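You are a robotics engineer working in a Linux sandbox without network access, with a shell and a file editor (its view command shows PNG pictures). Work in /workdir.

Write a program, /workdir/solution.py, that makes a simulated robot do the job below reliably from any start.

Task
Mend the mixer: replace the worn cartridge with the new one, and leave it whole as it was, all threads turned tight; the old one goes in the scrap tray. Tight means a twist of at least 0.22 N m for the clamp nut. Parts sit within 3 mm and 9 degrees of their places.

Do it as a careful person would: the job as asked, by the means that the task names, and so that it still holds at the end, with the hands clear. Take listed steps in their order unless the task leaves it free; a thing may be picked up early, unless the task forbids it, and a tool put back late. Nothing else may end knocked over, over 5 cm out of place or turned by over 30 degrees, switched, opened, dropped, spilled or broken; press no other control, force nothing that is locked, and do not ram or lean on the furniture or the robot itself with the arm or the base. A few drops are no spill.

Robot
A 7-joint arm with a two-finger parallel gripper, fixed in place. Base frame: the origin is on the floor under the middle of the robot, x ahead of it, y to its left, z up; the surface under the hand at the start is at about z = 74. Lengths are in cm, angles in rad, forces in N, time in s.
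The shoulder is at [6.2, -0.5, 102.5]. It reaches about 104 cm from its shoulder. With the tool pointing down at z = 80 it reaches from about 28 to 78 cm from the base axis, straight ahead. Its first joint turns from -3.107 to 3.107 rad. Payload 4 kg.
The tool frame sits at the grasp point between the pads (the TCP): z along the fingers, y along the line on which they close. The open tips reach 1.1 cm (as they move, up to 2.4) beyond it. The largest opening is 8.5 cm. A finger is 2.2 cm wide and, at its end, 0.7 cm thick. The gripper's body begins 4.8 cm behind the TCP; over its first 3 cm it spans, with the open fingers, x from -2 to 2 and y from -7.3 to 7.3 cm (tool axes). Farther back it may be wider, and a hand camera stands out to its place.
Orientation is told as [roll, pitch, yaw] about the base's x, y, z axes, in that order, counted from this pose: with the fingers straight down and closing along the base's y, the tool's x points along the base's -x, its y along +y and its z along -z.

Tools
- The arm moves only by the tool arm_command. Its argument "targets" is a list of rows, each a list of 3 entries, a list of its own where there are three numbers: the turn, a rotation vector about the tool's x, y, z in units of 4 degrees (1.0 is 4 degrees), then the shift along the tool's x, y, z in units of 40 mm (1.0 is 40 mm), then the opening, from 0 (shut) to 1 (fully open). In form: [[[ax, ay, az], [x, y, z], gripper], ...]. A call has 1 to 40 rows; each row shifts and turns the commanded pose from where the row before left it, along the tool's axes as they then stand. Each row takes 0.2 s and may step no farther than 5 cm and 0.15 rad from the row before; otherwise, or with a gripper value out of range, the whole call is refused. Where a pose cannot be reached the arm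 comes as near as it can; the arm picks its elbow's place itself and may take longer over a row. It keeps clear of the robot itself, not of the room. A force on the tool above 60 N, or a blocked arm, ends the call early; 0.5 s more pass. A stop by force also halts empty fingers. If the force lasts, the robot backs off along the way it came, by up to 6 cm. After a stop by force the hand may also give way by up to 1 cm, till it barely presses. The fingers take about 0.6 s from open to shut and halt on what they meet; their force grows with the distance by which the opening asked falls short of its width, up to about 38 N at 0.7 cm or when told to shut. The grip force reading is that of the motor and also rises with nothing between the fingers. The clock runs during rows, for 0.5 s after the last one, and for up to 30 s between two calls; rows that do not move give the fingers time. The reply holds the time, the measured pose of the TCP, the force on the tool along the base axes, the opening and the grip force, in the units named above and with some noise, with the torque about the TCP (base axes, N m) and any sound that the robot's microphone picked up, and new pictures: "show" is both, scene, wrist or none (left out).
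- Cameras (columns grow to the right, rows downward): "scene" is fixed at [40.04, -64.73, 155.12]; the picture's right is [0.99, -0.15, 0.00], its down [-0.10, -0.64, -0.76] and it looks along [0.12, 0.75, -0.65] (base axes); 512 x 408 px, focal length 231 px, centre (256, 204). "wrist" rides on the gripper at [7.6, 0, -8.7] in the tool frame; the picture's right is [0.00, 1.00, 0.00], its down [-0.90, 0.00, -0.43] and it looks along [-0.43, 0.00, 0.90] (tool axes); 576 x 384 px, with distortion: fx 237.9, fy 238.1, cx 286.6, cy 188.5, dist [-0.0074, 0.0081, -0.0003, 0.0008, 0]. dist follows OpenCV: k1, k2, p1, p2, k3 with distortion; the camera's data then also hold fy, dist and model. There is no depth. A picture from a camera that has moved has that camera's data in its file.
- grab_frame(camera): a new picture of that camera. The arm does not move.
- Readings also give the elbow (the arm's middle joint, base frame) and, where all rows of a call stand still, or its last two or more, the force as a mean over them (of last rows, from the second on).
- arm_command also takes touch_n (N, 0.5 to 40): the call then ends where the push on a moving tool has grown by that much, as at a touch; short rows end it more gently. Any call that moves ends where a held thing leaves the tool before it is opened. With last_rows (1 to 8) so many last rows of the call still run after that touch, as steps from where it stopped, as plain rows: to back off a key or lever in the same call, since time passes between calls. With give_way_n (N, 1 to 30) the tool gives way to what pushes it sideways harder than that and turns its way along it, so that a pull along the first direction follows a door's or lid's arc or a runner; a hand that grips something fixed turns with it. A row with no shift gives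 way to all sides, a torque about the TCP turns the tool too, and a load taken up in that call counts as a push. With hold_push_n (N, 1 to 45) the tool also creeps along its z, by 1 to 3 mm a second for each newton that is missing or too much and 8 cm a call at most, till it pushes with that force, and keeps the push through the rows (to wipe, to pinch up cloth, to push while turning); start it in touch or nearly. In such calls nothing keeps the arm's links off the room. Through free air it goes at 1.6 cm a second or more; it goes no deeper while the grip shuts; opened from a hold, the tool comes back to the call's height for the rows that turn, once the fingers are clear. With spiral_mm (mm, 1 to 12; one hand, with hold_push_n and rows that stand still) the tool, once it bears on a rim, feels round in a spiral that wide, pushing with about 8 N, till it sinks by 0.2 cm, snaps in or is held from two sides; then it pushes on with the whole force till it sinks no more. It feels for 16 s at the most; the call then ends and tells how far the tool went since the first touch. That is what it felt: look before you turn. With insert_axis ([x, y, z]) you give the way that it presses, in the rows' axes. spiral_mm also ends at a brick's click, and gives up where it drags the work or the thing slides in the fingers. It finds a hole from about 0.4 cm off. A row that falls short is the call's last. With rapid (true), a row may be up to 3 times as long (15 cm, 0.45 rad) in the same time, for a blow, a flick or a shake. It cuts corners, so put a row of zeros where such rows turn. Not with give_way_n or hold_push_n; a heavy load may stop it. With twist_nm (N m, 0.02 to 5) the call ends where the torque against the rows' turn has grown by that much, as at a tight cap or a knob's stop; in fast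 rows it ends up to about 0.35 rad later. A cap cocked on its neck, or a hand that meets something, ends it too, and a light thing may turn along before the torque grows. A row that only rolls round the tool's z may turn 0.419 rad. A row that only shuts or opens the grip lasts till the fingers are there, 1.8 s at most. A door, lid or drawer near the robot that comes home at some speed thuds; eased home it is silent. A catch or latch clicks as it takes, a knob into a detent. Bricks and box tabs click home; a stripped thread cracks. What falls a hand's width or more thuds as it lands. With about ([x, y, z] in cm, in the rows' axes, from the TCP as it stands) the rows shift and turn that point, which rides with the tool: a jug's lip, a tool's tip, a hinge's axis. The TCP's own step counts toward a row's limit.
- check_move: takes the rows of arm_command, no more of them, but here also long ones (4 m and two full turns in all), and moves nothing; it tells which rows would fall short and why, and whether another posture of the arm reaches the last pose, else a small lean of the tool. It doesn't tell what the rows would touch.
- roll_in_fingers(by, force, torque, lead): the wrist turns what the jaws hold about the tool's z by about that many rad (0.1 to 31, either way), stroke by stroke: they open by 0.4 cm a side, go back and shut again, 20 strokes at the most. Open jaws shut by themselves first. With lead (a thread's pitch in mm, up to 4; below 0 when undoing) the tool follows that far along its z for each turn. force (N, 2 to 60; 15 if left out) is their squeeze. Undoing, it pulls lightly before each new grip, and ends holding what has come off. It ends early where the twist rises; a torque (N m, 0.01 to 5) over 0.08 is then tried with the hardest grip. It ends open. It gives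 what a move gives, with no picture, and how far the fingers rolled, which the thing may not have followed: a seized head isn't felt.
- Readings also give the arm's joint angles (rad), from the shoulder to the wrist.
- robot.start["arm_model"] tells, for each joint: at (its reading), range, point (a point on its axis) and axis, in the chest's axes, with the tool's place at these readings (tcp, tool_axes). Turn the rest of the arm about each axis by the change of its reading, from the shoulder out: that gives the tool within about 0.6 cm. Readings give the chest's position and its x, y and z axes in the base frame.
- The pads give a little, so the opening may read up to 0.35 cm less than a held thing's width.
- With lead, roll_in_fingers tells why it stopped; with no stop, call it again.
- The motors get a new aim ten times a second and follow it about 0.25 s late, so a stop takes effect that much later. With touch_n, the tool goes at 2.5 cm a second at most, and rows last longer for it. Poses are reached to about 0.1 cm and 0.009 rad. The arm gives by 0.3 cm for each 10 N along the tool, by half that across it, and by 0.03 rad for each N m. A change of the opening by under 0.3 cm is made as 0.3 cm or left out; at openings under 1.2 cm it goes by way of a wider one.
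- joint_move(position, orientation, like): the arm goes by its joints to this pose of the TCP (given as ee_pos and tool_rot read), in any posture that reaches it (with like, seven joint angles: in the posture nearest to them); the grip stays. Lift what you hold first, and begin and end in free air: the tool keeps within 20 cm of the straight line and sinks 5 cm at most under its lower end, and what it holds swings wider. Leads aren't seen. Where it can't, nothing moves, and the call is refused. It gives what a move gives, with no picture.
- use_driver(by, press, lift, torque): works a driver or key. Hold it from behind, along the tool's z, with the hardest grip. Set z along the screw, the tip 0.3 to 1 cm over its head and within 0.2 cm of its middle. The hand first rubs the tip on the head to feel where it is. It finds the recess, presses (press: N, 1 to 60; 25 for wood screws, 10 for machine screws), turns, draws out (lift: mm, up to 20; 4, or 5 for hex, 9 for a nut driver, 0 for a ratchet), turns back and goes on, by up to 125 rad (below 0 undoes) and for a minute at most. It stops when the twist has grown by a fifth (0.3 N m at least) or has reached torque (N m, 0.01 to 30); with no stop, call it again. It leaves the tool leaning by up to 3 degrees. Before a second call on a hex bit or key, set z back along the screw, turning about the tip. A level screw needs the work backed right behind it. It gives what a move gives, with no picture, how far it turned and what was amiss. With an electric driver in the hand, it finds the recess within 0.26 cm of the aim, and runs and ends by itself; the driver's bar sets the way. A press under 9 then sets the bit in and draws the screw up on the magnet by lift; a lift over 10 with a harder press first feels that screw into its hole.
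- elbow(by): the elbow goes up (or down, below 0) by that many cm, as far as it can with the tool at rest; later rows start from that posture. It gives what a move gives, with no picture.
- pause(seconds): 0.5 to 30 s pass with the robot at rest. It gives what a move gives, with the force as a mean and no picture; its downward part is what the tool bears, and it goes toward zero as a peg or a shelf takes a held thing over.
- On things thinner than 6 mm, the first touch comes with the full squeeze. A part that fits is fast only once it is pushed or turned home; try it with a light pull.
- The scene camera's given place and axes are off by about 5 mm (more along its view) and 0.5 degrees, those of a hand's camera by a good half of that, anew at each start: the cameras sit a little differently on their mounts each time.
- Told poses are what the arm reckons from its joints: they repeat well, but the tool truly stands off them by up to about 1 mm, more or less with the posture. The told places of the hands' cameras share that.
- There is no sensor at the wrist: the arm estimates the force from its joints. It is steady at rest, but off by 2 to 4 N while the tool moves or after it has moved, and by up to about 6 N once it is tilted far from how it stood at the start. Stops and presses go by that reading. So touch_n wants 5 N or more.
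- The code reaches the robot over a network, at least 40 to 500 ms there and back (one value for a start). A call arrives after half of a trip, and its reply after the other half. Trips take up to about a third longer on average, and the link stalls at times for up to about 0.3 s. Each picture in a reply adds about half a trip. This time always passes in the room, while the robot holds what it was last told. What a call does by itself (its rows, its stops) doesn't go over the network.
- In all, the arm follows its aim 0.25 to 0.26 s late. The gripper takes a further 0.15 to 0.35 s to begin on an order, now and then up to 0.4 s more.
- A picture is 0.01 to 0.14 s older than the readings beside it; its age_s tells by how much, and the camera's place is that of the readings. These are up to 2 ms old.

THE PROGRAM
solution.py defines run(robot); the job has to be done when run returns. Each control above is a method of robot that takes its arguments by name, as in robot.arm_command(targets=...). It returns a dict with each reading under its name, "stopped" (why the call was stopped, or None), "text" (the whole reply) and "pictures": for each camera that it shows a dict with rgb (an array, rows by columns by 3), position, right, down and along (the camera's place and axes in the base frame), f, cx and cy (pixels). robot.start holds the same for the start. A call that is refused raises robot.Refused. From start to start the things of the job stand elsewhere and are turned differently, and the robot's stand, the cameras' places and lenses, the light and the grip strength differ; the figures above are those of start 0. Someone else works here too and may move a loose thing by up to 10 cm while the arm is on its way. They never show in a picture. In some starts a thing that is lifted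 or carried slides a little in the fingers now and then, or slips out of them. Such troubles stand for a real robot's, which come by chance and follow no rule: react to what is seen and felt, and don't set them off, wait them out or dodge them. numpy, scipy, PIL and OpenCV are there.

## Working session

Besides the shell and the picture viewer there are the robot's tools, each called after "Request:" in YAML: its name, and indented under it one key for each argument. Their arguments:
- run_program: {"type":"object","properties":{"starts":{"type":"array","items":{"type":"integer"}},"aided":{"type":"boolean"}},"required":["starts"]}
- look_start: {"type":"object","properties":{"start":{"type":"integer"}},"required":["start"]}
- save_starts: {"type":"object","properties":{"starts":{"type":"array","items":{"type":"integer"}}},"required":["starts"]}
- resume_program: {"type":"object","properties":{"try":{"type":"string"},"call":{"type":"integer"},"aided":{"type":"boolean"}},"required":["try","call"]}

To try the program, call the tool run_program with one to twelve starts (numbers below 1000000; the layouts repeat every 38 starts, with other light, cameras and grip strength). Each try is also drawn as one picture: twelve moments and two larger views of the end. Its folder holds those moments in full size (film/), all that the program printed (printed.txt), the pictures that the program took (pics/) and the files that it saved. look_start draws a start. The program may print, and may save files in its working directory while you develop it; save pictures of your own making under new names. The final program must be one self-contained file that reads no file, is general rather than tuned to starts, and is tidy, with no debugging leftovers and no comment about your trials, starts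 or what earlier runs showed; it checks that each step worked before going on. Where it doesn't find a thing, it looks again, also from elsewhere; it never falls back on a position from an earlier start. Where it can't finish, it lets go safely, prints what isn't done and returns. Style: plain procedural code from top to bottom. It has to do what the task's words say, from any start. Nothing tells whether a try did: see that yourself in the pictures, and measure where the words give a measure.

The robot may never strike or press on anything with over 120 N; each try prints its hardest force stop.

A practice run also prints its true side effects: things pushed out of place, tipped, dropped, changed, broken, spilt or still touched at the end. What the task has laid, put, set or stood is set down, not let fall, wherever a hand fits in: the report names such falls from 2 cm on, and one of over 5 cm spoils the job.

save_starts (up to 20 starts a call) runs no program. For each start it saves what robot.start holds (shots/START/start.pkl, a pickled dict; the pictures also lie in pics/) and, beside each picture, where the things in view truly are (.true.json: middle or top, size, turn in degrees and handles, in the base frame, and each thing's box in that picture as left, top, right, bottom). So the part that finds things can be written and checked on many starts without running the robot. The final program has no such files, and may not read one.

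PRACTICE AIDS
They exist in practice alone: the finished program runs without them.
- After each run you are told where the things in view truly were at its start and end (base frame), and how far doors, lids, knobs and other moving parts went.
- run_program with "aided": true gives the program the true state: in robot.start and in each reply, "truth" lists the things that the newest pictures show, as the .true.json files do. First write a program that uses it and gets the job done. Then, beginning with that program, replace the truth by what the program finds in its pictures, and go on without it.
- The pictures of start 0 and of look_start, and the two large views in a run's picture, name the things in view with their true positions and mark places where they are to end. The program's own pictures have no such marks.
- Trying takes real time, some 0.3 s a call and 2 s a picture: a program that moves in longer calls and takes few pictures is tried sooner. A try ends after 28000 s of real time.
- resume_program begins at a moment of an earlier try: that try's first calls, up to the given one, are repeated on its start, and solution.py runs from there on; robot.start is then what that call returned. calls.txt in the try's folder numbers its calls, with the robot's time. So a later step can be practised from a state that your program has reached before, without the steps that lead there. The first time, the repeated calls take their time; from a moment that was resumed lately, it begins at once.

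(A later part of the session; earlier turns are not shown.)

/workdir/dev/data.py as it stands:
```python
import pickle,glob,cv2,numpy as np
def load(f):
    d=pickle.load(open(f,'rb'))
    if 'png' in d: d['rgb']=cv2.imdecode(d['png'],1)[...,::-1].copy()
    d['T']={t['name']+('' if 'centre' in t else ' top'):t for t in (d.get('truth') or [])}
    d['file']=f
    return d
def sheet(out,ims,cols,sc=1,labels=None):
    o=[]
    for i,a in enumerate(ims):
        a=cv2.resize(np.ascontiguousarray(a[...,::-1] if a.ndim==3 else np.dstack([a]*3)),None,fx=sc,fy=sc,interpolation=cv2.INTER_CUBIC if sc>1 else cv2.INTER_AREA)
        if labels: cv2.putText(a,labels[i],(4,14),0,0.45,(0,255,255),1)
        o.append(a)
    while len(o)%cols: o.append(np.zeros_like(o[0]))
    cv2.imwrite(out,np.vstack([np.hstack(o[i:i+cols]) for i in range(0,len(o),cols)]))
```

View /tmp/a.png

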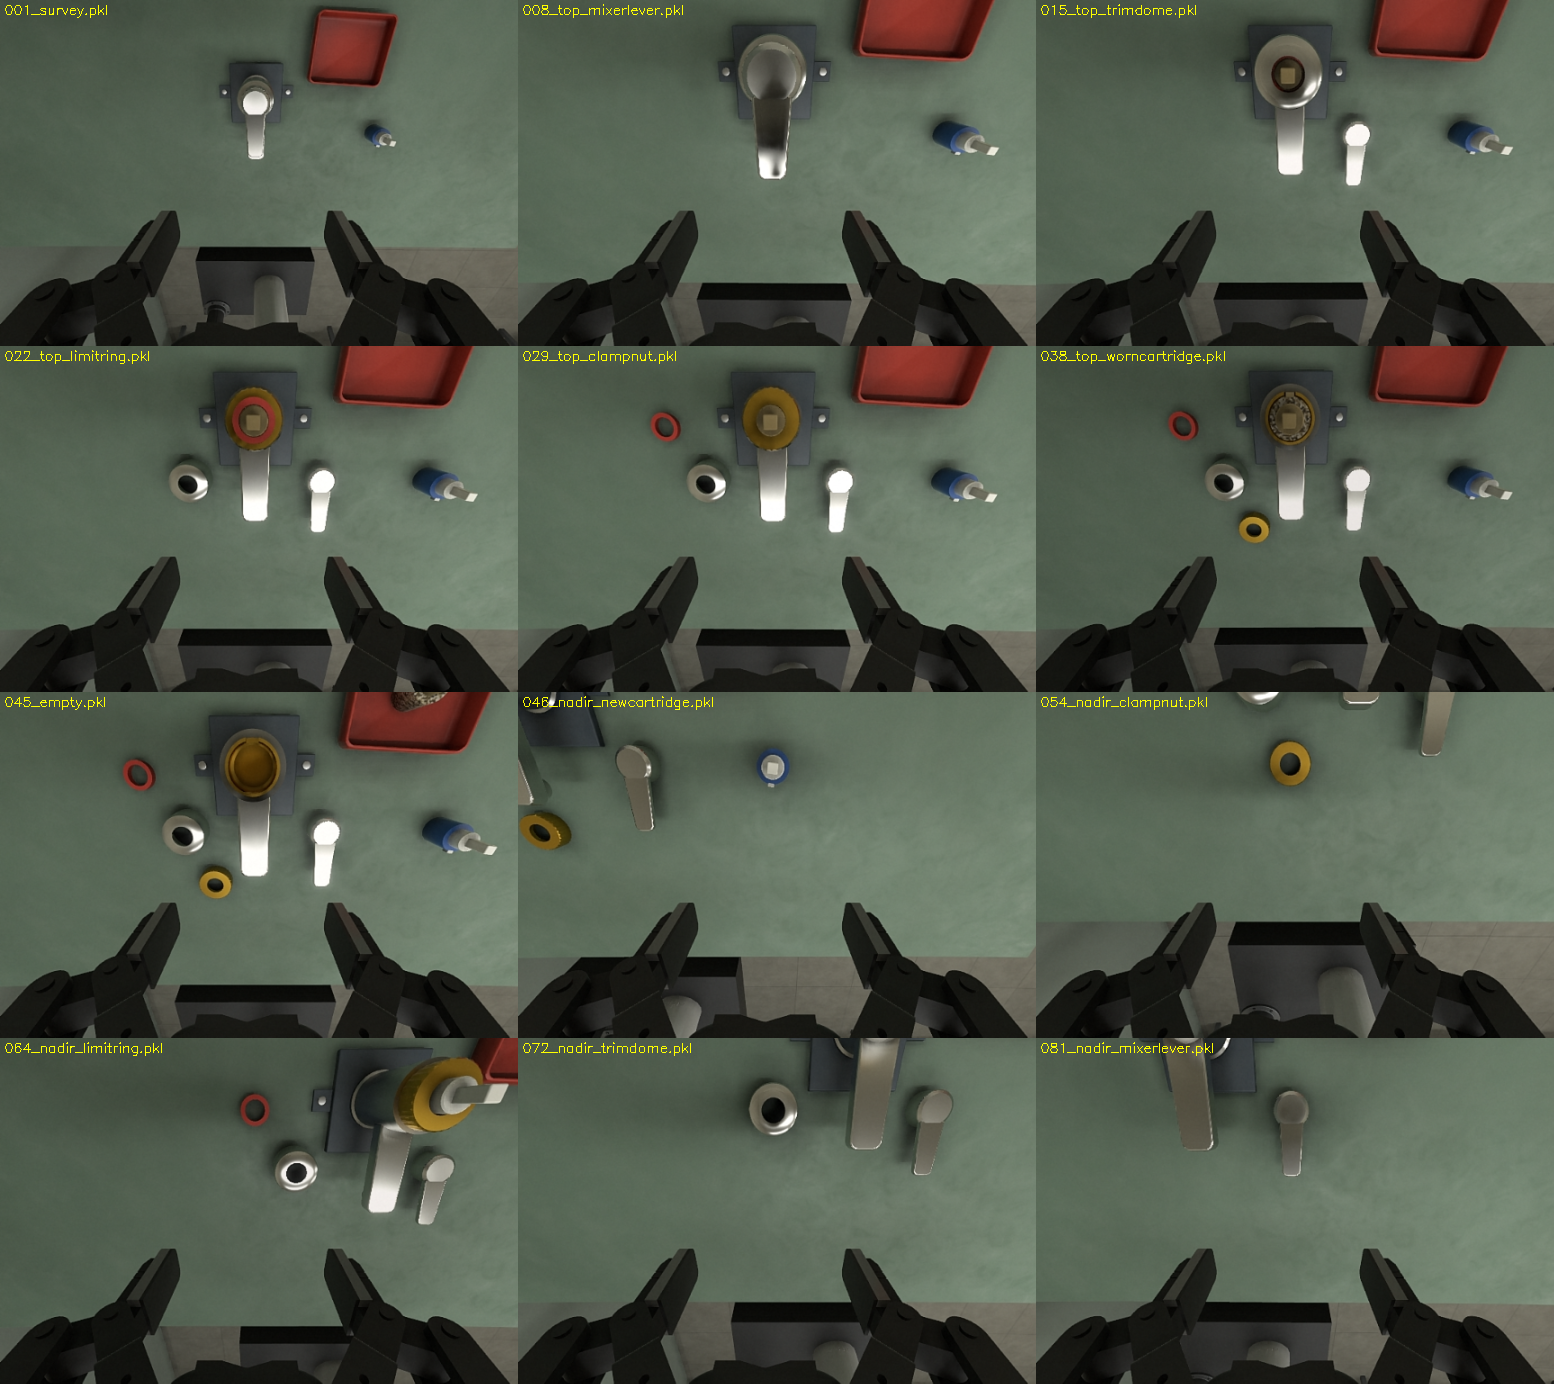

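```bash
cd /workdir && python3 - <<'EOF'
import sys; sys.path.insert(0,'dev')
from data import *
ims=[];lab=[]
for s in (2,3,5,6,7,10,25):
    for k in ('newcartridge','clampnut','limitring','trimdome','mixerlever'):
        f=glob.glob(f'runs/014_start{s}/*nadir_{k}.pkl')[0]
        a=load(f)['rgb']
        ims.append(a[45:165,247:327] if 1 else a); lab.append(str(s))
o=[ims[j*5+i] for i in range(5) for j in range(7)]
o=[a[:80] if i<28 else a for i,a in enumerate(o)]
rows=[np.hstack(o[i*7:i*7+7]) for i in range(5)]
sheet('/tmp/a.png',[np.vstack(rows)],1,2.7)
EOF
grep -n "worn" runs/013_start20/printed.txt | cut -c1-200 | tail -8
```

```text
94:   TRUE top worn cartridge not seen
100:   TRUE above worn cartridge [19.0, -57.6, 84.9] yaw -180.0 tilt 0 in hand [-0.05 -0.13  7.06]
115:   TRUE gripped worn cartridge [19.0, -57.6, 86.9] yaw 180.0 tilt 0 in hand [ 0.06 -0.07  4.76]
117:   TRUE lifted worn cartridge [18.9, -57.5, 89.4] yaw 180.0 tilt 0 in hand [-0.07 -0.11  4.55]
119:   TRUE carried worn cartridge [18.8, -57.5, 89.4] yaw -179.0 tilt 0 in hand [-0.07 -0.12  4.59]
121:   TRUE low worn cartridge [18.1, -57.6, 88.9] yaw -179.0 tilt 0 in hand [-0.02 -0.1   4.56]
124:   TRUE released worn cartridge [17.8, -57.8, 88.6] yaw -180.0 tilt 0 in hand [-0.1  -0.11  4.61]
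163:{'new cartridge': {'name': 'new cartridge', 'centre': [9.2, -51.0, 75.8], 'size': [3.5, 3.8, 7.8], 'yaw': -107.0, 'tilt': 90, 'foot_top_z': [73.3, 78.3]}, 'mixer lever': {'name': 'mixer lever', 'c
```

View /tmp/a.png

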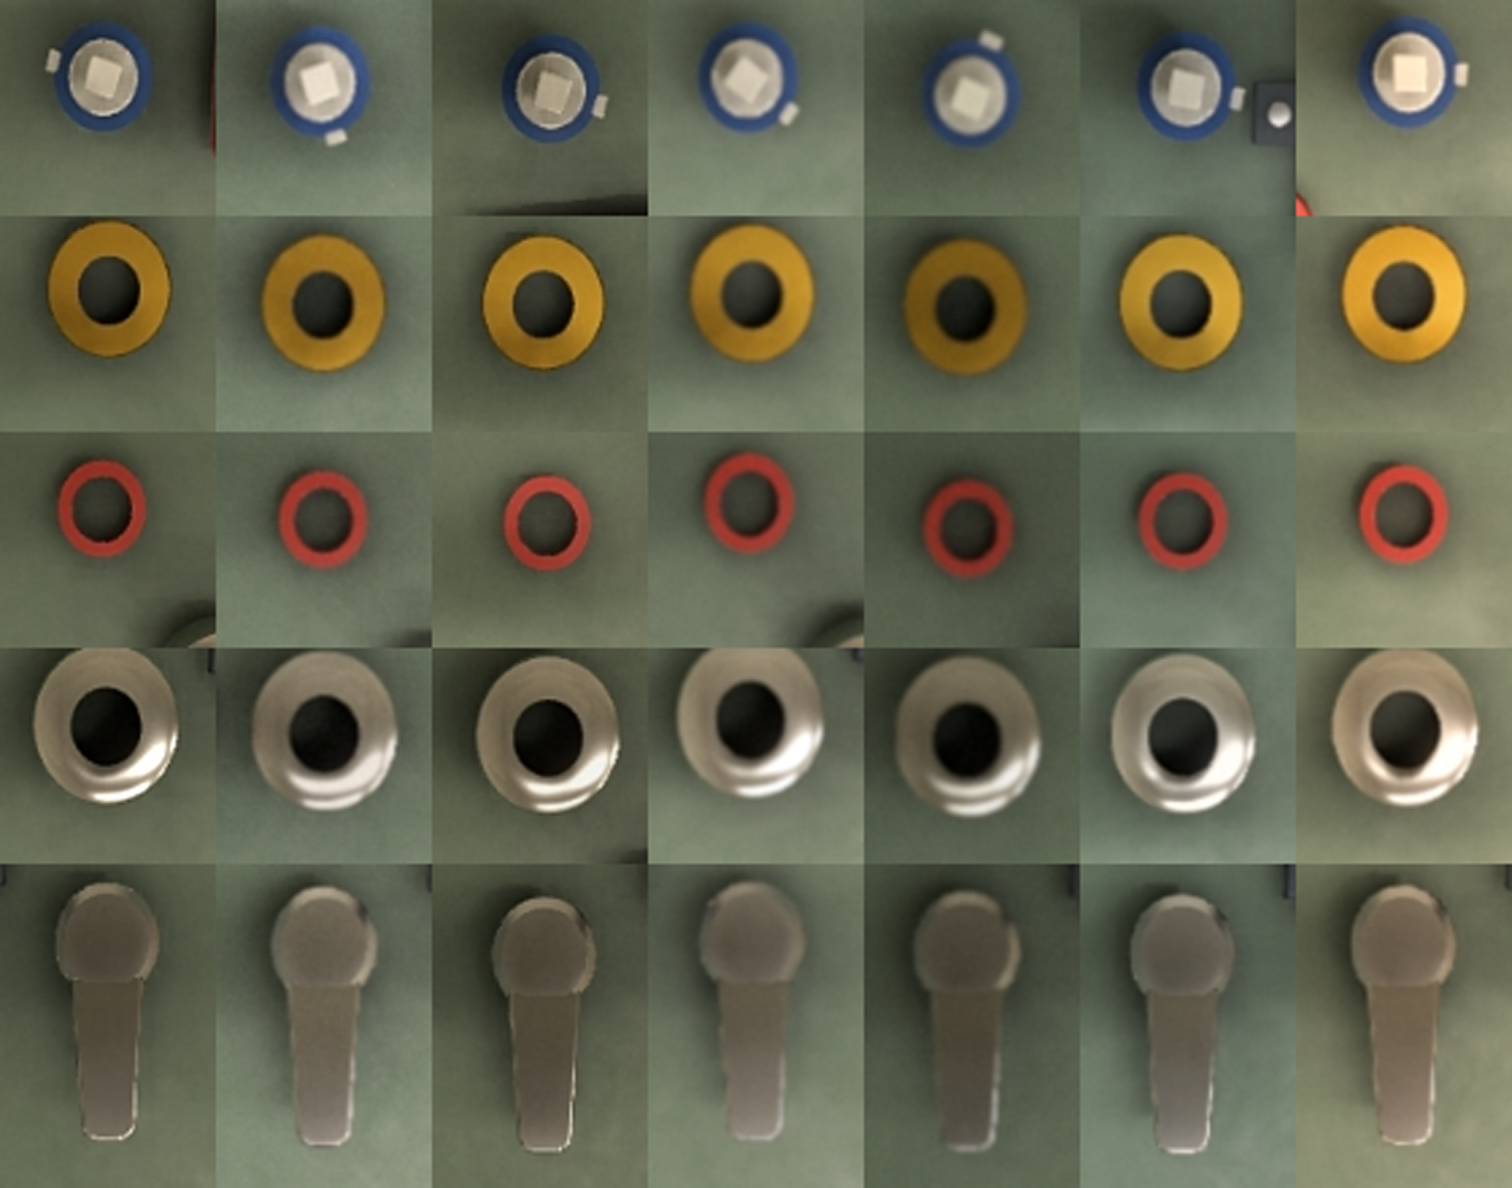

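```bash
cd /workdir && python3 - <<'EOF'
import sys; sys.path.insert(0,'dev')
from data import *
fs=sorted(glob.glob('runs/014_start5/*.pkl'))
sel=[f for f in fs if 'calib' in f]
sheet('/tmp/a.png',[load(f)['rgb'][:300,80:500] for f in sel],3,1.2,[f.split('/')[-1] for f in sel])
sel=[f for k in ('above','pre','raised') for f in fs if '_'+k+'_' in f]
sheet('/tmp/b.png',[load(f)['rgb'][130:340,200:375] for f in sel],5,1.7,[f.split('/')[-1] for f in sel])
EOF
```

```text
(no output)
```

View /tmp/a.png

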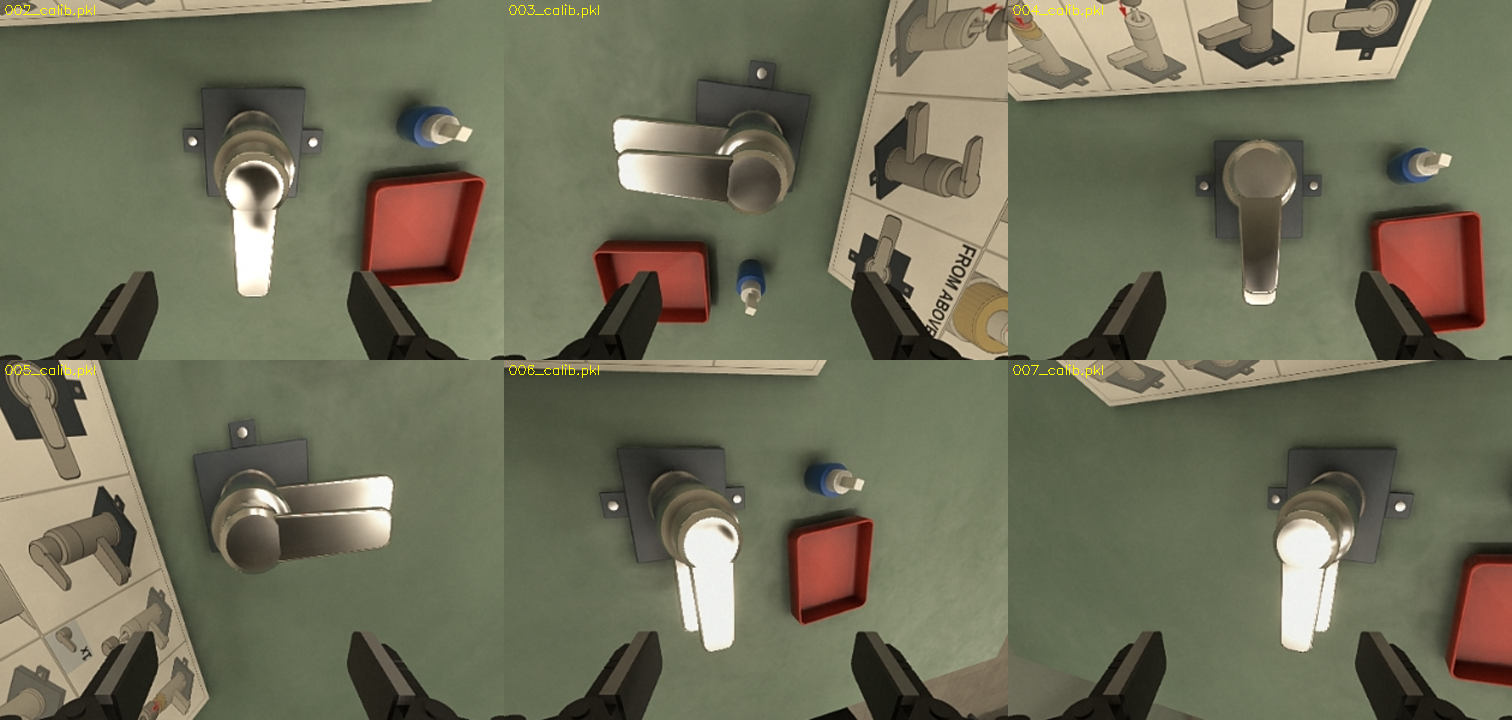

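View /tmp/b.png

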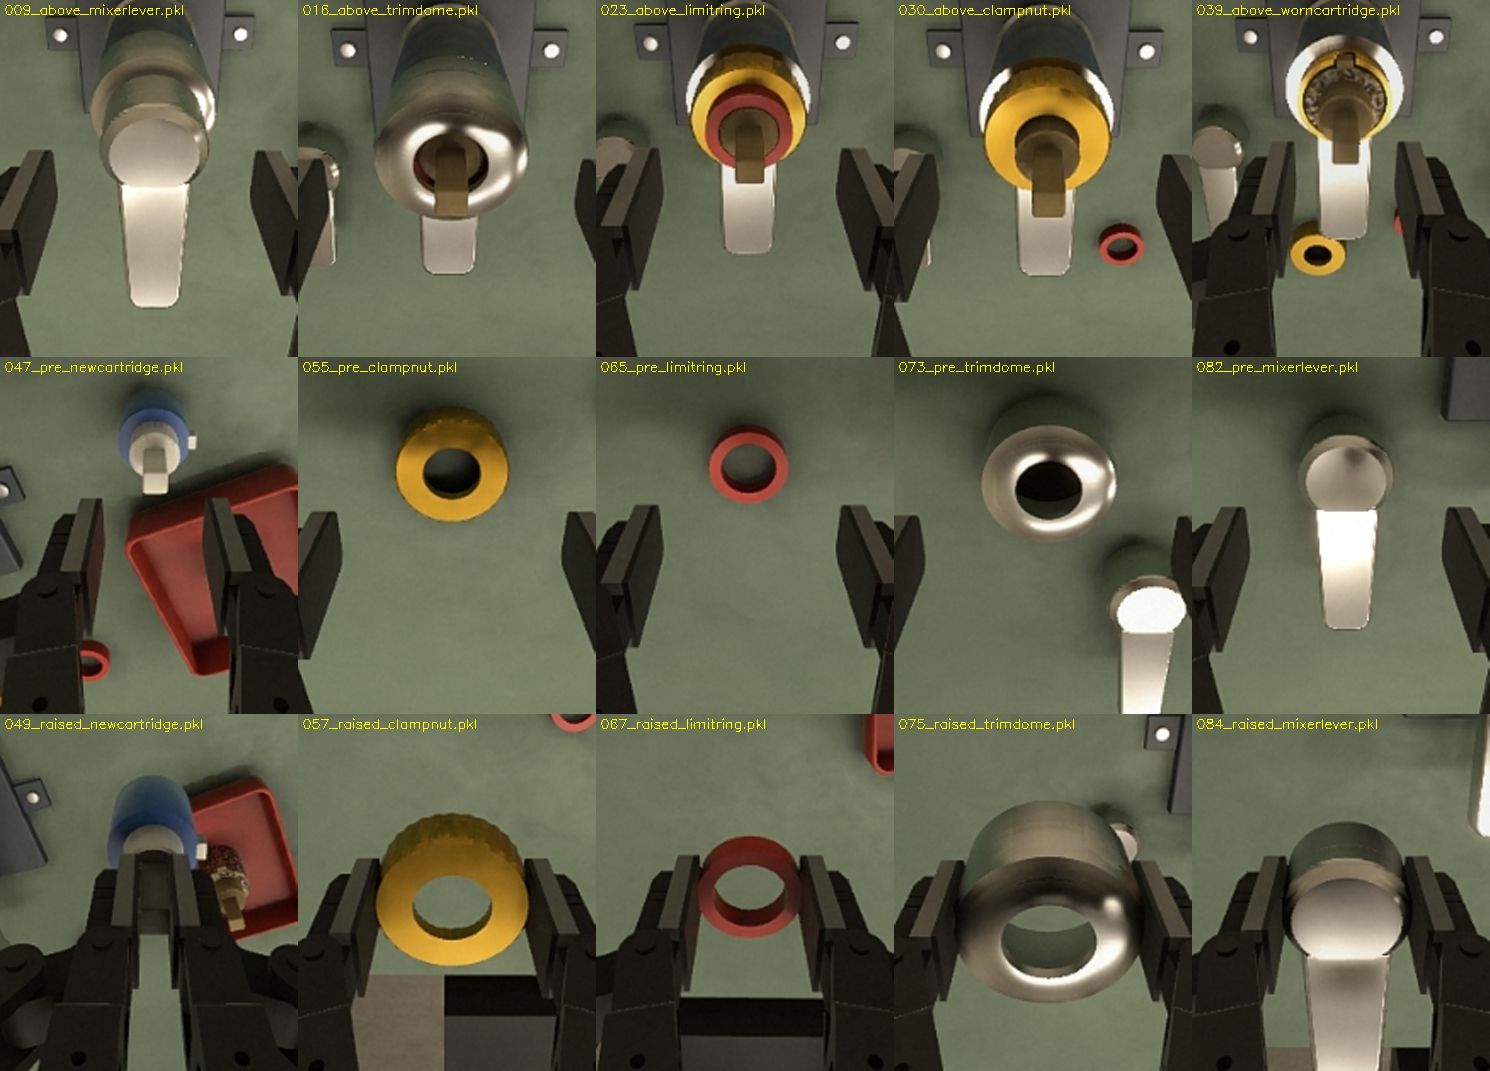

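```bash
cd /workdir && python3 - <<'EOF'
import sys,json; sys.path.insert(0,'dev')
from data import *
d=load('runs/014_start5/008_top_mixerlever.pkl')
print({k:v for k,v in d.items() if k not in('rgb','png','truth','T')})
st=pickle.load(open('shots/3/start.pkl','rb'))
print({k:v for k,v in st['pictures']['scene'].items() if k!='rgb'})
print(st['arm_model'])
for s in range(38):
    T={t['name']:t for c in('scene','wrist') for t in json.load(open(f'shots/{s}/pics/000_{c}.true.json'))['things'] if 'centre' in t}
    st=pickle.load(open(f'shots/{s}/start.pkl','rb'))
    m=T.get('trim dome'); c=T.get('new cartridge')
    print(s,m and m['centre'][:2],m and m['yaw']+90,m and round(np.hypot(m['centre'][0]-6.2,m['centre'][1]),1),c and round(np.hypot(c['centre'][0]-6.2,c['centre'][1]),1),np.round(st['pictures']['scene']['position']),np.round(st['ee_pos']),st['tool_rot'][2],end=' | ' if s%2==0 else '\n')
EOF
```

```text
{'position': array([ 62.49,  19.04, 104.7 ]), 'right': array([-0.004, -1.   ,  0.005]), 'down': array([-0.9053,  0.0057,  0.4249]), 'along': array([-0.4249, -0.0028, -0.9053]), 'f': 237.9, 'cx': 286.6, 'cy': 188.5, 'fy': 238.1, 'dist': array([-0.0074,  0.0081, -0.0003,  0.0008,  0.    ]), 'model': 'radial', 'age_s': 0.035, 'ee_pos': [54.88, 18.99, 95.99], 'tool_rot': [0.003, 0.007, 3.136], 'width': 8.51, 'time_s': 26.0, 'file': 'runs/014_start5/008_top_mixerlever.pkl'}
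{'position': array([ 39.58, -64.32, 154.58]), 'right': array([0.8457, 0.5337, 0.    ]), 'down': array([ 0.3724, -0.5902, -0.7162]), 'along': array([-0.3822,  0.6057, -0.6979]), 'f': 208.1, 'cx': 256.0, 'cy': 204.0, 'age_s': 0.073}
{'at': [1.87344, -0.48066, 1.20899, 1.45787, 0.46461, 1.83591, 2.56616], 'range': [[-3.05433, 3.05433], [-2.19911, 2.19911], [-3.05433, 3.05433], [0.03491, 2.53073], [-3.05433, 3.05433], [-2.04204, 2.04204], [-3.05433, 3.05433]], 'point': [[6.0, 0.0, -12.84], [6.51, 0.16, 0.0], [10.02, -8.93, 18.65], [12.55, -17.78, 37.59], [29.05, -6.4, 43.33], [37.62, -0.83, 46.11], [37.61, -0.81, 29.37]], 'axis': [[0.0, 0.0, 1.0], [-0.9546, -0.298, 0.0], [-0.1378, 0.4413, -0.8867], [-0.585, 0.6862, 0.4324], [-0.8097, -0.5249, -0.2625], [-0.544, 0.8391, 0.0], [-0.0004, -0.0003, 1.0]], 'slides': [False, False, False, False, False, False, False], 'tcp': [37.62, -0.8, 15.16], 'tool_axes': [[-1.0, 0.0003, -0.0004], [0.0003, 1.0, 0.0003], [0.0004, 0.0003, -1.0]]}
0 [67.5, 14.0] 0.0 62.9 64.7 [ 40. -65. 155.] [ 41. -11. 110.] 0.0 | 1 [67.5, 9.0] 0.0 62.0 54.4 [ 40. -65. 139.] [ 33.  17. 119.] 0.003
2 [67.5, 9.0] 0.0 62.0 57.2 [  5.  65. 139.] [ 43. -16. 108.] 0.0 | 3 [62.5, 9.0] 0.0 57.0 45.6 [ 40. -64. 155.] [ 38.  -1. 118.] 0.0
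4 [62.5, 4.0] 0.0 56.4 52.4 [ 40. -65. 155.] [ 42.  11. 109.] 0.0 | 5 [62.5, 19.0] 0.0 59.4 58.2 [ 40. -65. 139.] [ 26.  28. 118.] 0.0
6 [62.5, 4.0] 0.0 56.4 57.0 [ 40. -65. 139.] [ 43.  17. 117.] 0.001 | 7 [72.5, 4.0] 0.0 66.4 53.0 [ 40. -65. 139.] [ 37.  -9. 119.] 0.0
8 [72.5, 19.0] 0.0 69.0 69.3 [ 40. -65. 155.] [ 24.  29. 116.] 0.0 | 9 [62.5, 4.0] 0.0 56.4 62.6 [ 40. -65. 139.] [ 37.   4. 118.] 0.0
10 [72.5, 4.0] 0.0 66.4 68.6 [  5.  65. 155.] [ 39. -24. 111.] 0.004 | 11 [62.5, 14.0] 0.0 58.0 39.8 [ 22. -65. 139.] [ 43.  17. 108.] 0.002
12 [72.5, -1.0] 0.0 66.3 58.4 [ 22.  50. 139.] [ 37.   8. 115.] 0.0 | 13 [62.5, -1.0] 0.0 56.3 47.8 [ 40.  65. 139.] [ 38.   1. 115.] 0.002
14 [62.5, 4.0] 0.0 56.4 60.2 [ 40. -65. 139.] [ 31. -34. 110.] 0.0 | 15 [67.5, 4.0] 0.0 61.4 67.3 [  5. -50. 139.] [ 46.   6. 109.] 0.0
16 [67.5, 19.0] 0.0 64.2 49.1 [ 40. -65. 139.] [ 37.   3. 117.] 0.0 | 17 [67.5, 4.0] 0.0 61.4 64.5 [ 40. -65. 139.] [ 46.   3. 110.] 0.002
18 [62.5, 4.0] 0.0 56.4 58.9 [ 40. -65. 139.] [ 36.  12. 119.] 0.0 | 19 [67.5, 4.0] 0.0 61.4 61.4 [  5. -65. 139.] [ 45.   5. 110.] -0.002
20 [19.0, -57.5] 270.0 58.9 48.8 [ 22.  50. 139.] [ 16. -34. 115.] 0.0 | 21 [62.5, 4.0] 0.0 56.4 70.9 [ 40. -65. 155.] [ 31.  22. 118.] -0.001
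22 [72.5, 19.0] 0.0 69.0 56.6 [ 40. -65. 155.] [ 40.  23. 117.] -0.004 | 23 [72.5, 9.0] 0.0 66.9 65.5 [ 40. -65. 139.] [ 42.  19. 118.] 0.002
24 [67.5, -1.0] 0.0 61.3 57.8 [ 40.  50. 155.] [ 45.  -9. 109.] 0.0 | 25 [40.0, -55.5] -45.0 65.0 64.0 [ 40. -65. 155.] [  1. -38. 117.] 0.0
26 [72.5, 9.0] 0.0 66.9 57.1 [ 40. -65. 139.] [ 37.  -7. 117.] 0.0 | 27 [62.5, 14.0] 0.0 58.0 54.6 [ 40. -65. 155.] [ 36. -26. 119.] 0.0
28 [67.5, 4.0] 0.0 61.4 51.4 [ 40. -65. 139.] [ 37.  -6. 115.] 0.0 | 29 [67.5, -1.0] 0.0 61.3 45.9 [ 40. -65. 139.] [ 29. -24. 119.] 0.0
30 [62.5, 4.0] 0.0 56.4 37.7 [ 40. -65. 139.] [ 37.   6. 118.] -0.002 | 31 [62.5, 14.0] 0.0 58.0 42.5 [ 22. -65. 139.] [ 38.  -1. 117.] 0.0
32 [62.5, -1.0] 0.0 56.3 59.0 [  5. -65. 139.] [ 38. -20. 117.] 0.0 | 33 [67.5, 4.0] 0.0 61.4 70.6 [ 40. -65. 139.] [ 41. -17. 113.] 0.004
34 [72.5, 9.0] 0.0 66.9 65.7 [ 40. -65. 139.] [ 44.   6. 109.] 0.0 | 35 [72.5, -1.0] 0.0 66.3 72.9 [  5. -65. 139.] [ 23. -29. 117.] 0.002
36 [62.5, 9.0] 0.0 57.0 42.9 [ 40. -65. 139.] [ 36.  29. 117.] 0.0 | 37 [67.5, 4.0] 0.0 61.4 66.8 [  5. -50. 139.] [ 37.   5. 113.] -0.002
```

```bash
cd /workdir && cat > dev/v0.py <<'EOF'
import numpy as np, cv2
from scipy.spatial.transform import Rotation as Rot
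T=74.0
def camera(pic,mount):
    axes=np.column_stack([pic['right'],pic['down'],pic['along']])
    return axes@Rot.from_rotvec(mount[:3]).as_matrix(), pic['position']+axes@mount[3:6]
def project(pic,P,mount=np.zeros(6)):
    R,p=camera(pic,mount)
    q=(P-p)@R
    z=np.maximum(q[...,2],1e-3); x,y=q[...,0]/z,q[...,1]/z
    k1,k2,p1,p2,k3=pic.get('dist',np.zeros(5))
    r=np.minimum(x*x+y*y,4); s=1+r*(k1+r*(k2+r*k3))
    x,y=x*s+2*p1*x*y+p2*(r+2*x*x),y*s+p1*(r+2*y*y)+2*p2*x*y
    return np.stack([pic['f']*x+pic['cx'],pic.get('fy',pic['f'])*y+pic['cy']],-1)
def plan(pic,c,z,half,res,mount=np.zeros(6),th=0):
    a=np.arange(-half,half+res/2,res)
    A,B=np.meshgrid(-a,-a,indexing='ij')
    P=np.stack([c[0]+A*np.cos(th)-B*np.sin(th),c[1]+A*np.sin(th)+B*np.cos(th),0*A+z],-1)
    uv=project(pic,P,mount).astype(np.float32)
    return cv2.remap(pic['rgb'],uv[...,0],uv[...,1],cv2.INTER_CUBIC)
EOF
python3 - <<'EOF'
import sys; sys.path.insert(0,'dev')
from data import *; from v0 import *
ims=[]
for f in ('002_calib','003_calib','005_calib','006_calib','008_top_mixerlever','045_empty'):
    d=load(f'runs/014_start2/{f}.pkl'); a=plan(d,(67.5,9),74.5,8,0.032)
    a=np.clip(a*1.5,0,255).astype(np.uint8)
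    for k in range(-8,9):
        i=int(round(250+k/0.032)); 
        if 0<=i<501:
            a[i,::10]=(255,255,0); a[::10,i]=(255,255,0)
    ims.append(a)
sheet('/tmp/a.png',ims,3)
EOF
```

```text
(no output)
```

View /tmp/a.png

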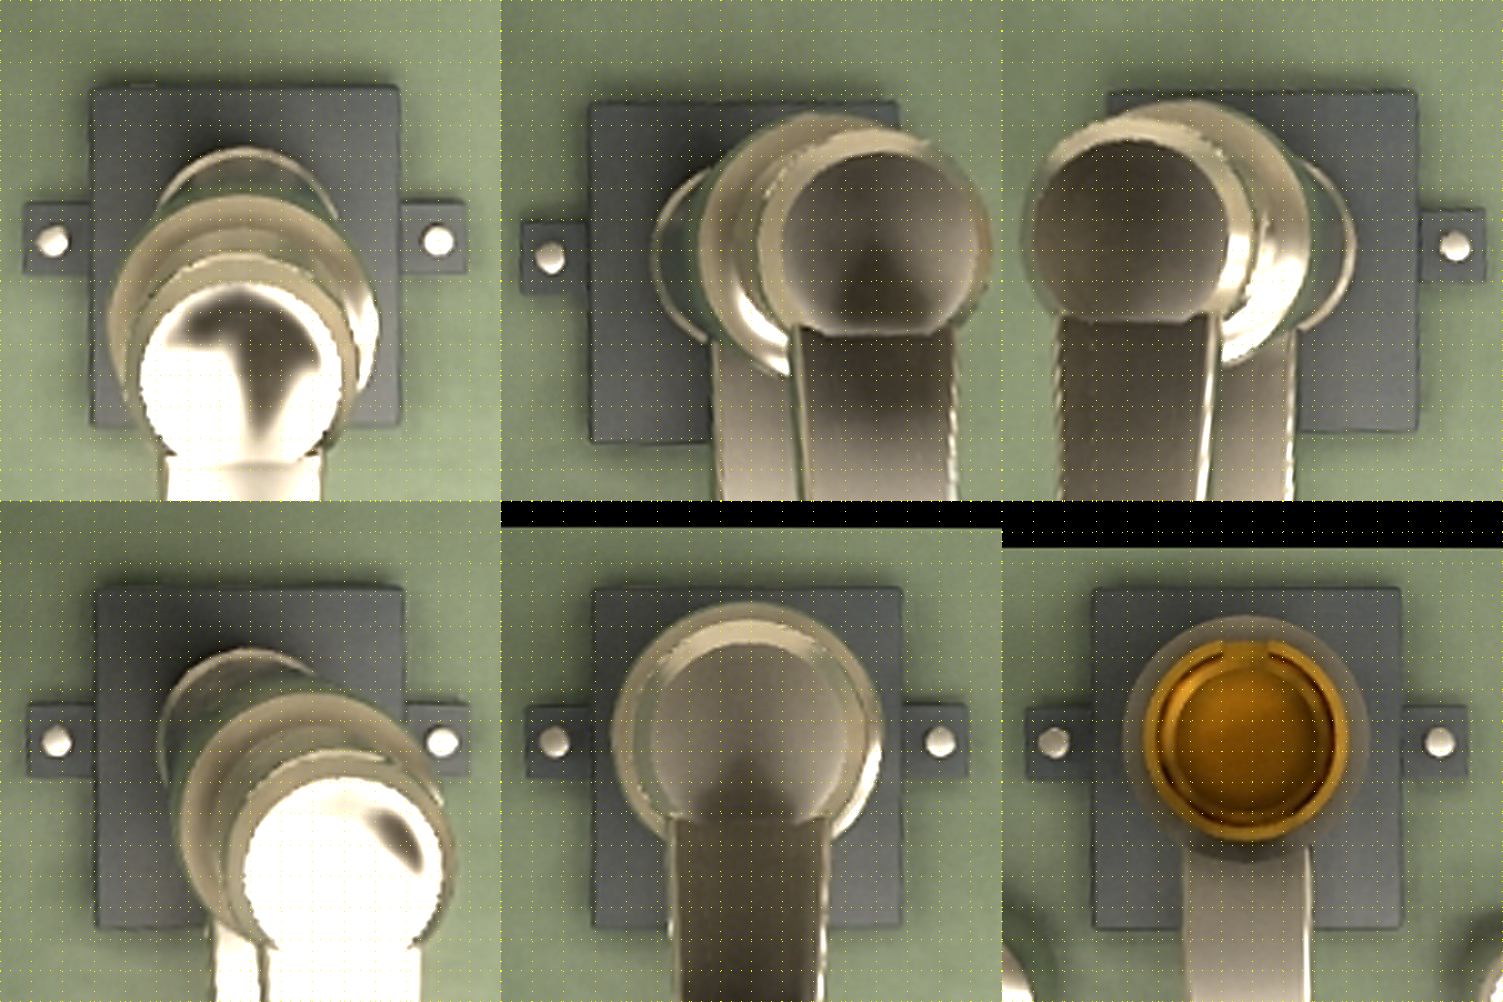

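```bash
cd /workdir && for r in runs/00[3-9]* runs/01[0-2]*; do echo $r $(ls $r | grep pkl | tr '\n' ' '); done; python3 - <<'EOF'
import pickle,glob
for f in sorted(glob.glob('runs/00[34]*/*.pkl'))[:14]:
    d=pickle.load(open(f,'rb')); print(f,d.get('ee_pos'),d.get('tool_rot'),list(d)[:0])
print(list(d))
EOF
```

```text
runs/003_start9 board0.pkl board1.pkl mix0.pkl mix1.pkl mix2.pkl mix3.pkl
runs/004_start9 board0.pkl board1.pkl gripped.pkl lifted.pkl pre.pkl
runs/005_start9 dome0.pkl dome1.pkl dome2.pkl lev_down.pkl lev_rel.pkl lev_rel2.pkl
runs/006_start9 dome_held.pkl dome_rel.pkl mix0.pkl mix1.pkl mix2.pkl mix3.pkl ring0.pkl ring1.pkl ring2.pkl
runs/007_start9 nut0.pkl nut1.pkl nut2.pkl nut_a.pkl ring_held.pkl ring_rel.pkl
runs/008_start9 nut1.pkl
runs/009_start9 nut0.pkl
runs/010_start9 body0.pkl body1.pkl body2.pkl body3.pkl cart0.pkl cart1.pkl cart2.pkl cart3.pkl mix0.pkl mix1.pkl mix2.pkl mix3.pkl nut_held.pkl nut_rel.pkl
runs/011_start9 new0.pkl new1.pkl new_held.pkl new_in.pkl new_over.pkl new_rel.pkl nut_held.pkl nut_on.pkl
runs/012_start9 dome_on.pkl end.pkl lever_on.pkl nut0.pkl nut1.pkl nut2.pkl nut_t.pkl ring_on.pkl ring_over.pkl ring_rel.pkl
runs/003_start9/board0.pkl None None []
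runs/003_start9/board1.pkl None None []
runs/003_start9/mix0.pkl None None []
runs/003_start9/mix1.pkl None None []
runs/003_start9/mix2.pkl None None []
runs/003_start9/mix3.pkl None None []
runs/004_start9/board0.pkl None None []
runs/004_start9/board1.pkl None None []
runs/004_start9/gripped.pkl None None []
runs/004_start9/lifted.pkl None None []
runs/004_start9/pre.pkl None None []
['position', 'right', 'down', 'along', 'f', 'cx', 'cy', 'fy', 'dist', 'model', 'age_s', 'rgb', 'truth', 'ee_pos', 'tool_rot', 'width']
```

```bash
cd /workdir && cat > dev/v1.py <<'EOF'
import numpy as np, cv2
from scipy.optimize import least_squares
from v0 import *
def drum(*profile,at=(0,0),n=48):
    a=np.arange(n)*2*np.pi/n
    return np.vstack([np.column_stack([at[0]+r*np.cos(a),at[1]+r*np.sin(a),z+0*a]) for r,z in profile])
def slab(*sections):
    return np.array([(x,y+s*w,z) for x,y,w,lo,hi in sections for s in(-1,1) for z in(lo,hi)],float)
def tone(pic):
    if 'tone' not in pic:
        pic['tone']=pic['rgb'].astype(np.float32)@np.float32([[.35,1.5,0],[.45,-1.5,-1],[.2,0,1]])
    return pic['tone']
def contour(pic,pieces,R,t,mount):
    eye=camera(pic,mount)[1]
    order=sorted(range(len(pieces)),key=lambda i:-np.linalg.norm(R@pieces[i][1].mean(0)+t-eye))
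    label=np.full(pic['rgb'].shape[:2],255,np.uint8); out=[]
    for i in order:
        uv=project(pic,pieces[i][1]@R.T+t,mount)
        k=cv2.convexHull(uv.astype(np.float32),returnPoints=False)[:,0]
        cv2.fillConvexPoly(label,np.round(uv[k]*16).astype(np.int32),i,shift=4)
        if pieces[i][0]=='hidden': continue
        a,b=k,np.roll(k,-1); d=uv[b]-uv[a]; L=np.linalg.norm(d,axis=1); cum=np.r_[0,np.cumsum(L)]
        s=np.arange(0,cum[-1],1.5); j=np.searchsorted(cum,s,'right')-1; f=(s-cum[j])/L[j]
        out.append(np.column_stack([0*j+i,a[j],b[j],f,uv[a[j]]+d[j]*f[:,None],d[j,1]/L[j],-d[j,0]/L[j]]))
    o=np.vstack(out); uv,n=o[:,4:6],o[:,6:8]
    def at(p):
        p=np.round(p).astype(int); return label[p[:,1].clip(0,label.shape[0]-1),p[:,0].clip(0,label.shape[1]-1)]
    kind=np.array([p[0] for p in pieces]+['table']*(256-len(pieces)))
    rank=np.full(256,-1); rank[order]=np.arange(len(order))
    own=o[:,0].astype(int); inn,outer=at(uv-1.5*n),at(uv+1.5*n)
    ok=(inn==own)&(rank[outer]<rank[own])&(kind[outer]!=kind[own])&(uv>4).all(1)&(uv<np.array(label.shape[::-1])-5).all(1)
    return o[ok]
def edges(pic,uv,n,reach):
    s=np.arange(-reach-1.25,reach+1.3,0.25)
    g=(uv[:,None]+n[:,None]*s[None,:,None]).astype(np.float32)
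    prof=cv2.remap(tone(pic),g[...,0],g[...,1],cv2.INTER_CUBIC)
    slope=np.linalg.norm(prof[:,8:]-prof[:,:-8],axis=2); s=s[5:-5]
    mid,lo,hi=slope[:,1:-1],slope[:,:-2],slope[:,2:]
    score=np.where((mid>=lo)&(mid>hi),np.sqrt(mid)*np.exp(-0.5*(s/reach)**2),0)
    k=score.argmax(1); i=np.arange(len(k)); mid,lo,hi=mid[i,k],lo[i,k],hi[i,k]
    return s[k]+0.125*(hi-lo)/np.maximum(2*mid-lo-hi,1e-3),np.where(score[i,k]>0,np.clip((mid-5)/25,0,1),0)
def points(pieces,o):
    base=np.r_[0,np.cumsum([len(p[1]) for p in pieces])]; V=np.vstack([p[1] for p in pieces]); b=base[o[:,0].astype(int)]
    return V[b+o[:,1].astype(int)]*(1-o[:,3:4])+V[b+o[:,2].astype(int)]*o[:,3:4]
def fit(items,x0,sigma,reaches=(6,4,2.5,1.5,1.5)):
    """items: list of (pic, fn) with fn(x)->(pieces,R,t,mount)"""
    x0=np.array(x0,float); x=x0.copy(); sigma=np.array(sigma,float)
    for reach in reaches:
        obs=[]
        for pic,fn in items:
            o=contour(pic,*fn(x))
            off,w=edges(pic,o[:,4:6],o[:,6:8],reach) if len(o) else (np.zeros(0),)*2
            obs.append((o,o[:,4:6]+off[:,None]*o[:,6:8],w))
        def res(x):
            r=[]
            for (pic,fn),(o,q,w) in zip(items,obs):
                pieces,R,t,m=fn(x)
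                r.append(((project(pic,points(pieces,o)@R.T+t,m)-q)*o[:,6:8]).sum(1))
            return np.concatenate(r)
        r=res(x); W=np.concatenate([w for o,q,w in obs])
        J=np.column_stack([(res(x+1e-3*d)-r)/1e-3 for d in np.diag(sigma)])
        u0=(x-x0)/sigma; u=np.zeros(len(x))
        for k in range(8):
            w=W/(1+((r+J@u)/(0.35*reach))**2)**(1 if k<3 else 2)/4
            H=J.T@(J*w[:,None])+np.eye(len(x))
            u=-np.linalg.solve(H,J.T@(w*r)+u0)
        x=x+u*sigma
    r=r+J@u; out=[]; k=0
    for o,q,w in obs: out.append((o,r[k:k+len(o)],w)); k+=len(o)
    return x,out,np.sqrt(np.diag(np.linalg.inv(H)))*sigma
def overlay(pic,o,r,w,sc=4,pad=12,size=None):
    uv=o[:,4:6]; c=(uv.min(0)+uv.max(0))/2; h=size or (uv.max(0)-uv.min(0)).max()/2+pad
    sc=250/h
    M=np.float32([[sc,0,250-sc*c[0]],[0,sc,250-sc*c[1]]])
    a=cv2.warpAffine(pic['rgb'],M,(500,500),flags=cv2.INTER_CUBIC)
    for p,e,k in zip(uv,r,w):
        q=np.round((p-c)*sc+250).astype(int)
        cv2.circle(a,tuple(q),1,(0,255,255) if abs(e)<0.6 and k>0.2 else (255,0,255),-1)
    return a
def Rz(a): return Rot.from_rotvec([0,0,a]).as_matrix()
EOF
cat > dev/geo1.py <<'EOF'
import sys; sys.path.insert(0,'dev')
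from data import *; from v1 import *
G=dict(pb=5.,pf=6.,pw=5.,ph=.6,tw=1.15,tx=7.1,th=.3,sy=6.2,sr=.47,sz=.5,dr=2.75,dz=11.7,dr2=2.5,dz2=12.4)
def mixer(g):
    P=[('plate',slab((g['pb'],0,g['pw'],0,g['ph']),(-g['pf'],0,g['pw'],0,g['ph'])))]
    for s in(-1,1):
        P+=[('plate',slab((g['tw'],s*(5+g['tx'])/2,(g['tx']-5)/2,0,g['th']),(-g['tw'],s*(5+g['tx'])/2,(g['tx']-5)/2,0,g['th']))),('screw',drum((g['sr'],g['sz']),at=(0,s*g['sy']),n=24))]
    P+=[('hidden',drum((3.2,.6),(3.0,9.5))),('hidden',slab((-2,0,2.2,5,9),(-13,0,1.9,6,9.5))),('dome',drum((g['dr'],9.5),(g['dr'],g['dz']),(g['dr2'],g['dz2']))),('hidden',drum((2.1,12.9),(2.1,16.4))),('hidden',slab((-1,0,1.5,15,16.5),(-7.6,0,1.2,15,16.7)))]
    return P
if __name__=='__main__':
  for s in sys.argv[1:]:
    fs=sorted(glob.glob(f'runs/014_start{s}/*.pkl'))[:9]
    pics=[load(f) for f in fs]; t=pics[0]['T']['trim dome']
    K=list(G)
    def fn(x): return mixer({k:G[k]+x[10+i] for i,k in enumerate(K)}),Rz(x[3]),np.r_[x[:3]],x[4:10]
    x0=np.r_[t['centre'][:2],74,np.radians(t['yaw']+90),np.zeros(6+len(K))]
    sig=np.r_[.3,.3,.01,.05,[.005]*3,[.3]*3,[1e-4]*len(K)]
    x,out,sd=fit([(p,fn) for p in pics],x0,sig,(8,6,4))
    sig[10:]=.2
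    x,out,sd=fit([(p,fn) for p in pics],x,sig,(3,2,1.5,1.5))
    print(s,np.round(x[:4]-x0[:4],3),'rot',np.round(np.degrees(x[4:7]),2),'t',np.round(x[7:10],2),'sd',np.round(np.degrees(sd[4:7]),2),np.round(sd[7:10],2))
    print('   ',' '.join('%s %.2f'%(k,G[k]+x[10+i]) for i,k in enumerate(K)))
  sheet('/tmp/a.png',[overlay(p,*o) for p,o in zip(pics,out)],3)
EOF
time python3 dev/geo1.py 3 4 6 7 10 25 5 2
```

```text
3 [ 0.089  0.043  0.004 -0.001] rot [-0.94  0.15 -0.  ] t [ 0.13 -0.6  -0.3 ] sd [0.15 0.11 0.12] [0.05 0.08 0.08]
    pb 4.97 pf 6.03 pw 5.06 ph 0.64 tw 1.16 tx 7.24 th 0.30 sy 6.26 sr 0.44 sz 0.43 dr 2.71 dz 11.69 dr2 2.53 dz2 12.41
4 [-0.085 -0.049  0.005  0.001] rot [ 0.07  0.1  -0.13] t [ 0.44 -0.28 -0.23] sd [0.13 0.09 0.1 ] [0.04 0.07 0.07]
    pb 4.91 pf 6.00 pw 5.05 ph 0.71 tw 1.13 tx 7.24 th 0.37 sy 6.23 sr 0.43 sz 0.55 dr 2.74 dz 11.72 dr2 2.50 dz2 12.40
6 [ 0.035  0.056  0.004 -0.001] rot [-0.64  0.09  0.17] t [ 0.2   0.02 -0.23] sd [0.16 0.1  0.11] [0.05 0.08 0.09]
    pb 4.95 pf 6.04 pw 5.08 ph 0.63 tw 1.14 tx 7.24 th 0.34 sy 6.24 sr 0.44 sz 0.51 dr 2.72 dz 11.74 dr2 2.50 dz2 12.40
7 [ 0.012  0.069  0.003 -0.003] rot [-0.02 -0.1  -0.14] t [ 0.2  -0.29 -0.14] sd [0.17 0.13 0.16] [0.06 0.09 0.12]
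    pb 4.91 pf 6.00 pw 5.07 ph 0.63 tw 1.13 tx 7.21 th 0.34 sy 6.23 sr 0.46 sz 0.54 dr 2.71 dz 11.74 dr2 2.50 dz2 12.40
10 [0.015 0.079 0.004 0.   ] rot [-0.21  0.25  0.52] t [-0.01 -0.34 -0.07] sd [0.14 0.11 0.12] [0.05 0.07 0.09]
    pb 4.91 pf 6.01 pw 5.04 ph 0.68 tw 1.12 tx 7.22 th 0.35 sy 6.22 sr 0.44 sz 0.49 dr 2.68 dz 11.78 dr2 2.50 dz2 12.40
25 [ 0.    -0.09   0.004 -0.002] rot [-0.03  0.16  0.25] t [-0.11 -0.01 -0.18] sd [0.13 0.09 0.1 ] [0.04 0.06 0.08]
    pb 4.96 pf 6.03 pw 5.06 ph 0.70 tw 1.16 tx 7.24 th 0.36 sy 6.24 sr 0.44 sz 0.50 dr 2.72 dz 11.69 dr2 2.50 dz2 12.40
5 [-0.002 -0.063  0.006  0.002] rot [-0.14  0.06 -0.07] t [-0.19 -0.07 -0.61] sd [0.12 0.09 0.1 ] [0.04 0.06 0.07]
    pb 4.96 pf 6.02 pw 5.07 ph 0.75 tw 1.15 tx 7.28 th 0.37 sy 6.26 sr 0.44 sz 0.54 dr 2.76 dz 11.67 dr2 2.50 dz2 12.40
2 [ 0.05  -0.105  0.004  0.002] rot [-0.38  0.18  0.14] t [ 0.15  0.11 -0.29] sd [0.15 0.1  0.11] [0.05 0.08 0.08]
    pb 4.93 pf 6.03 pw 5.06 ph 0.68 tw 1.13 tx 7.24 th 0.38 sy 6.24 sr 0.44 sz 0.49 dr 2.71 dz 11.69 dr2 2.50 dz2 12.40
real	0m6.030s
user	0m10.403s
sys	0m0.154s
```

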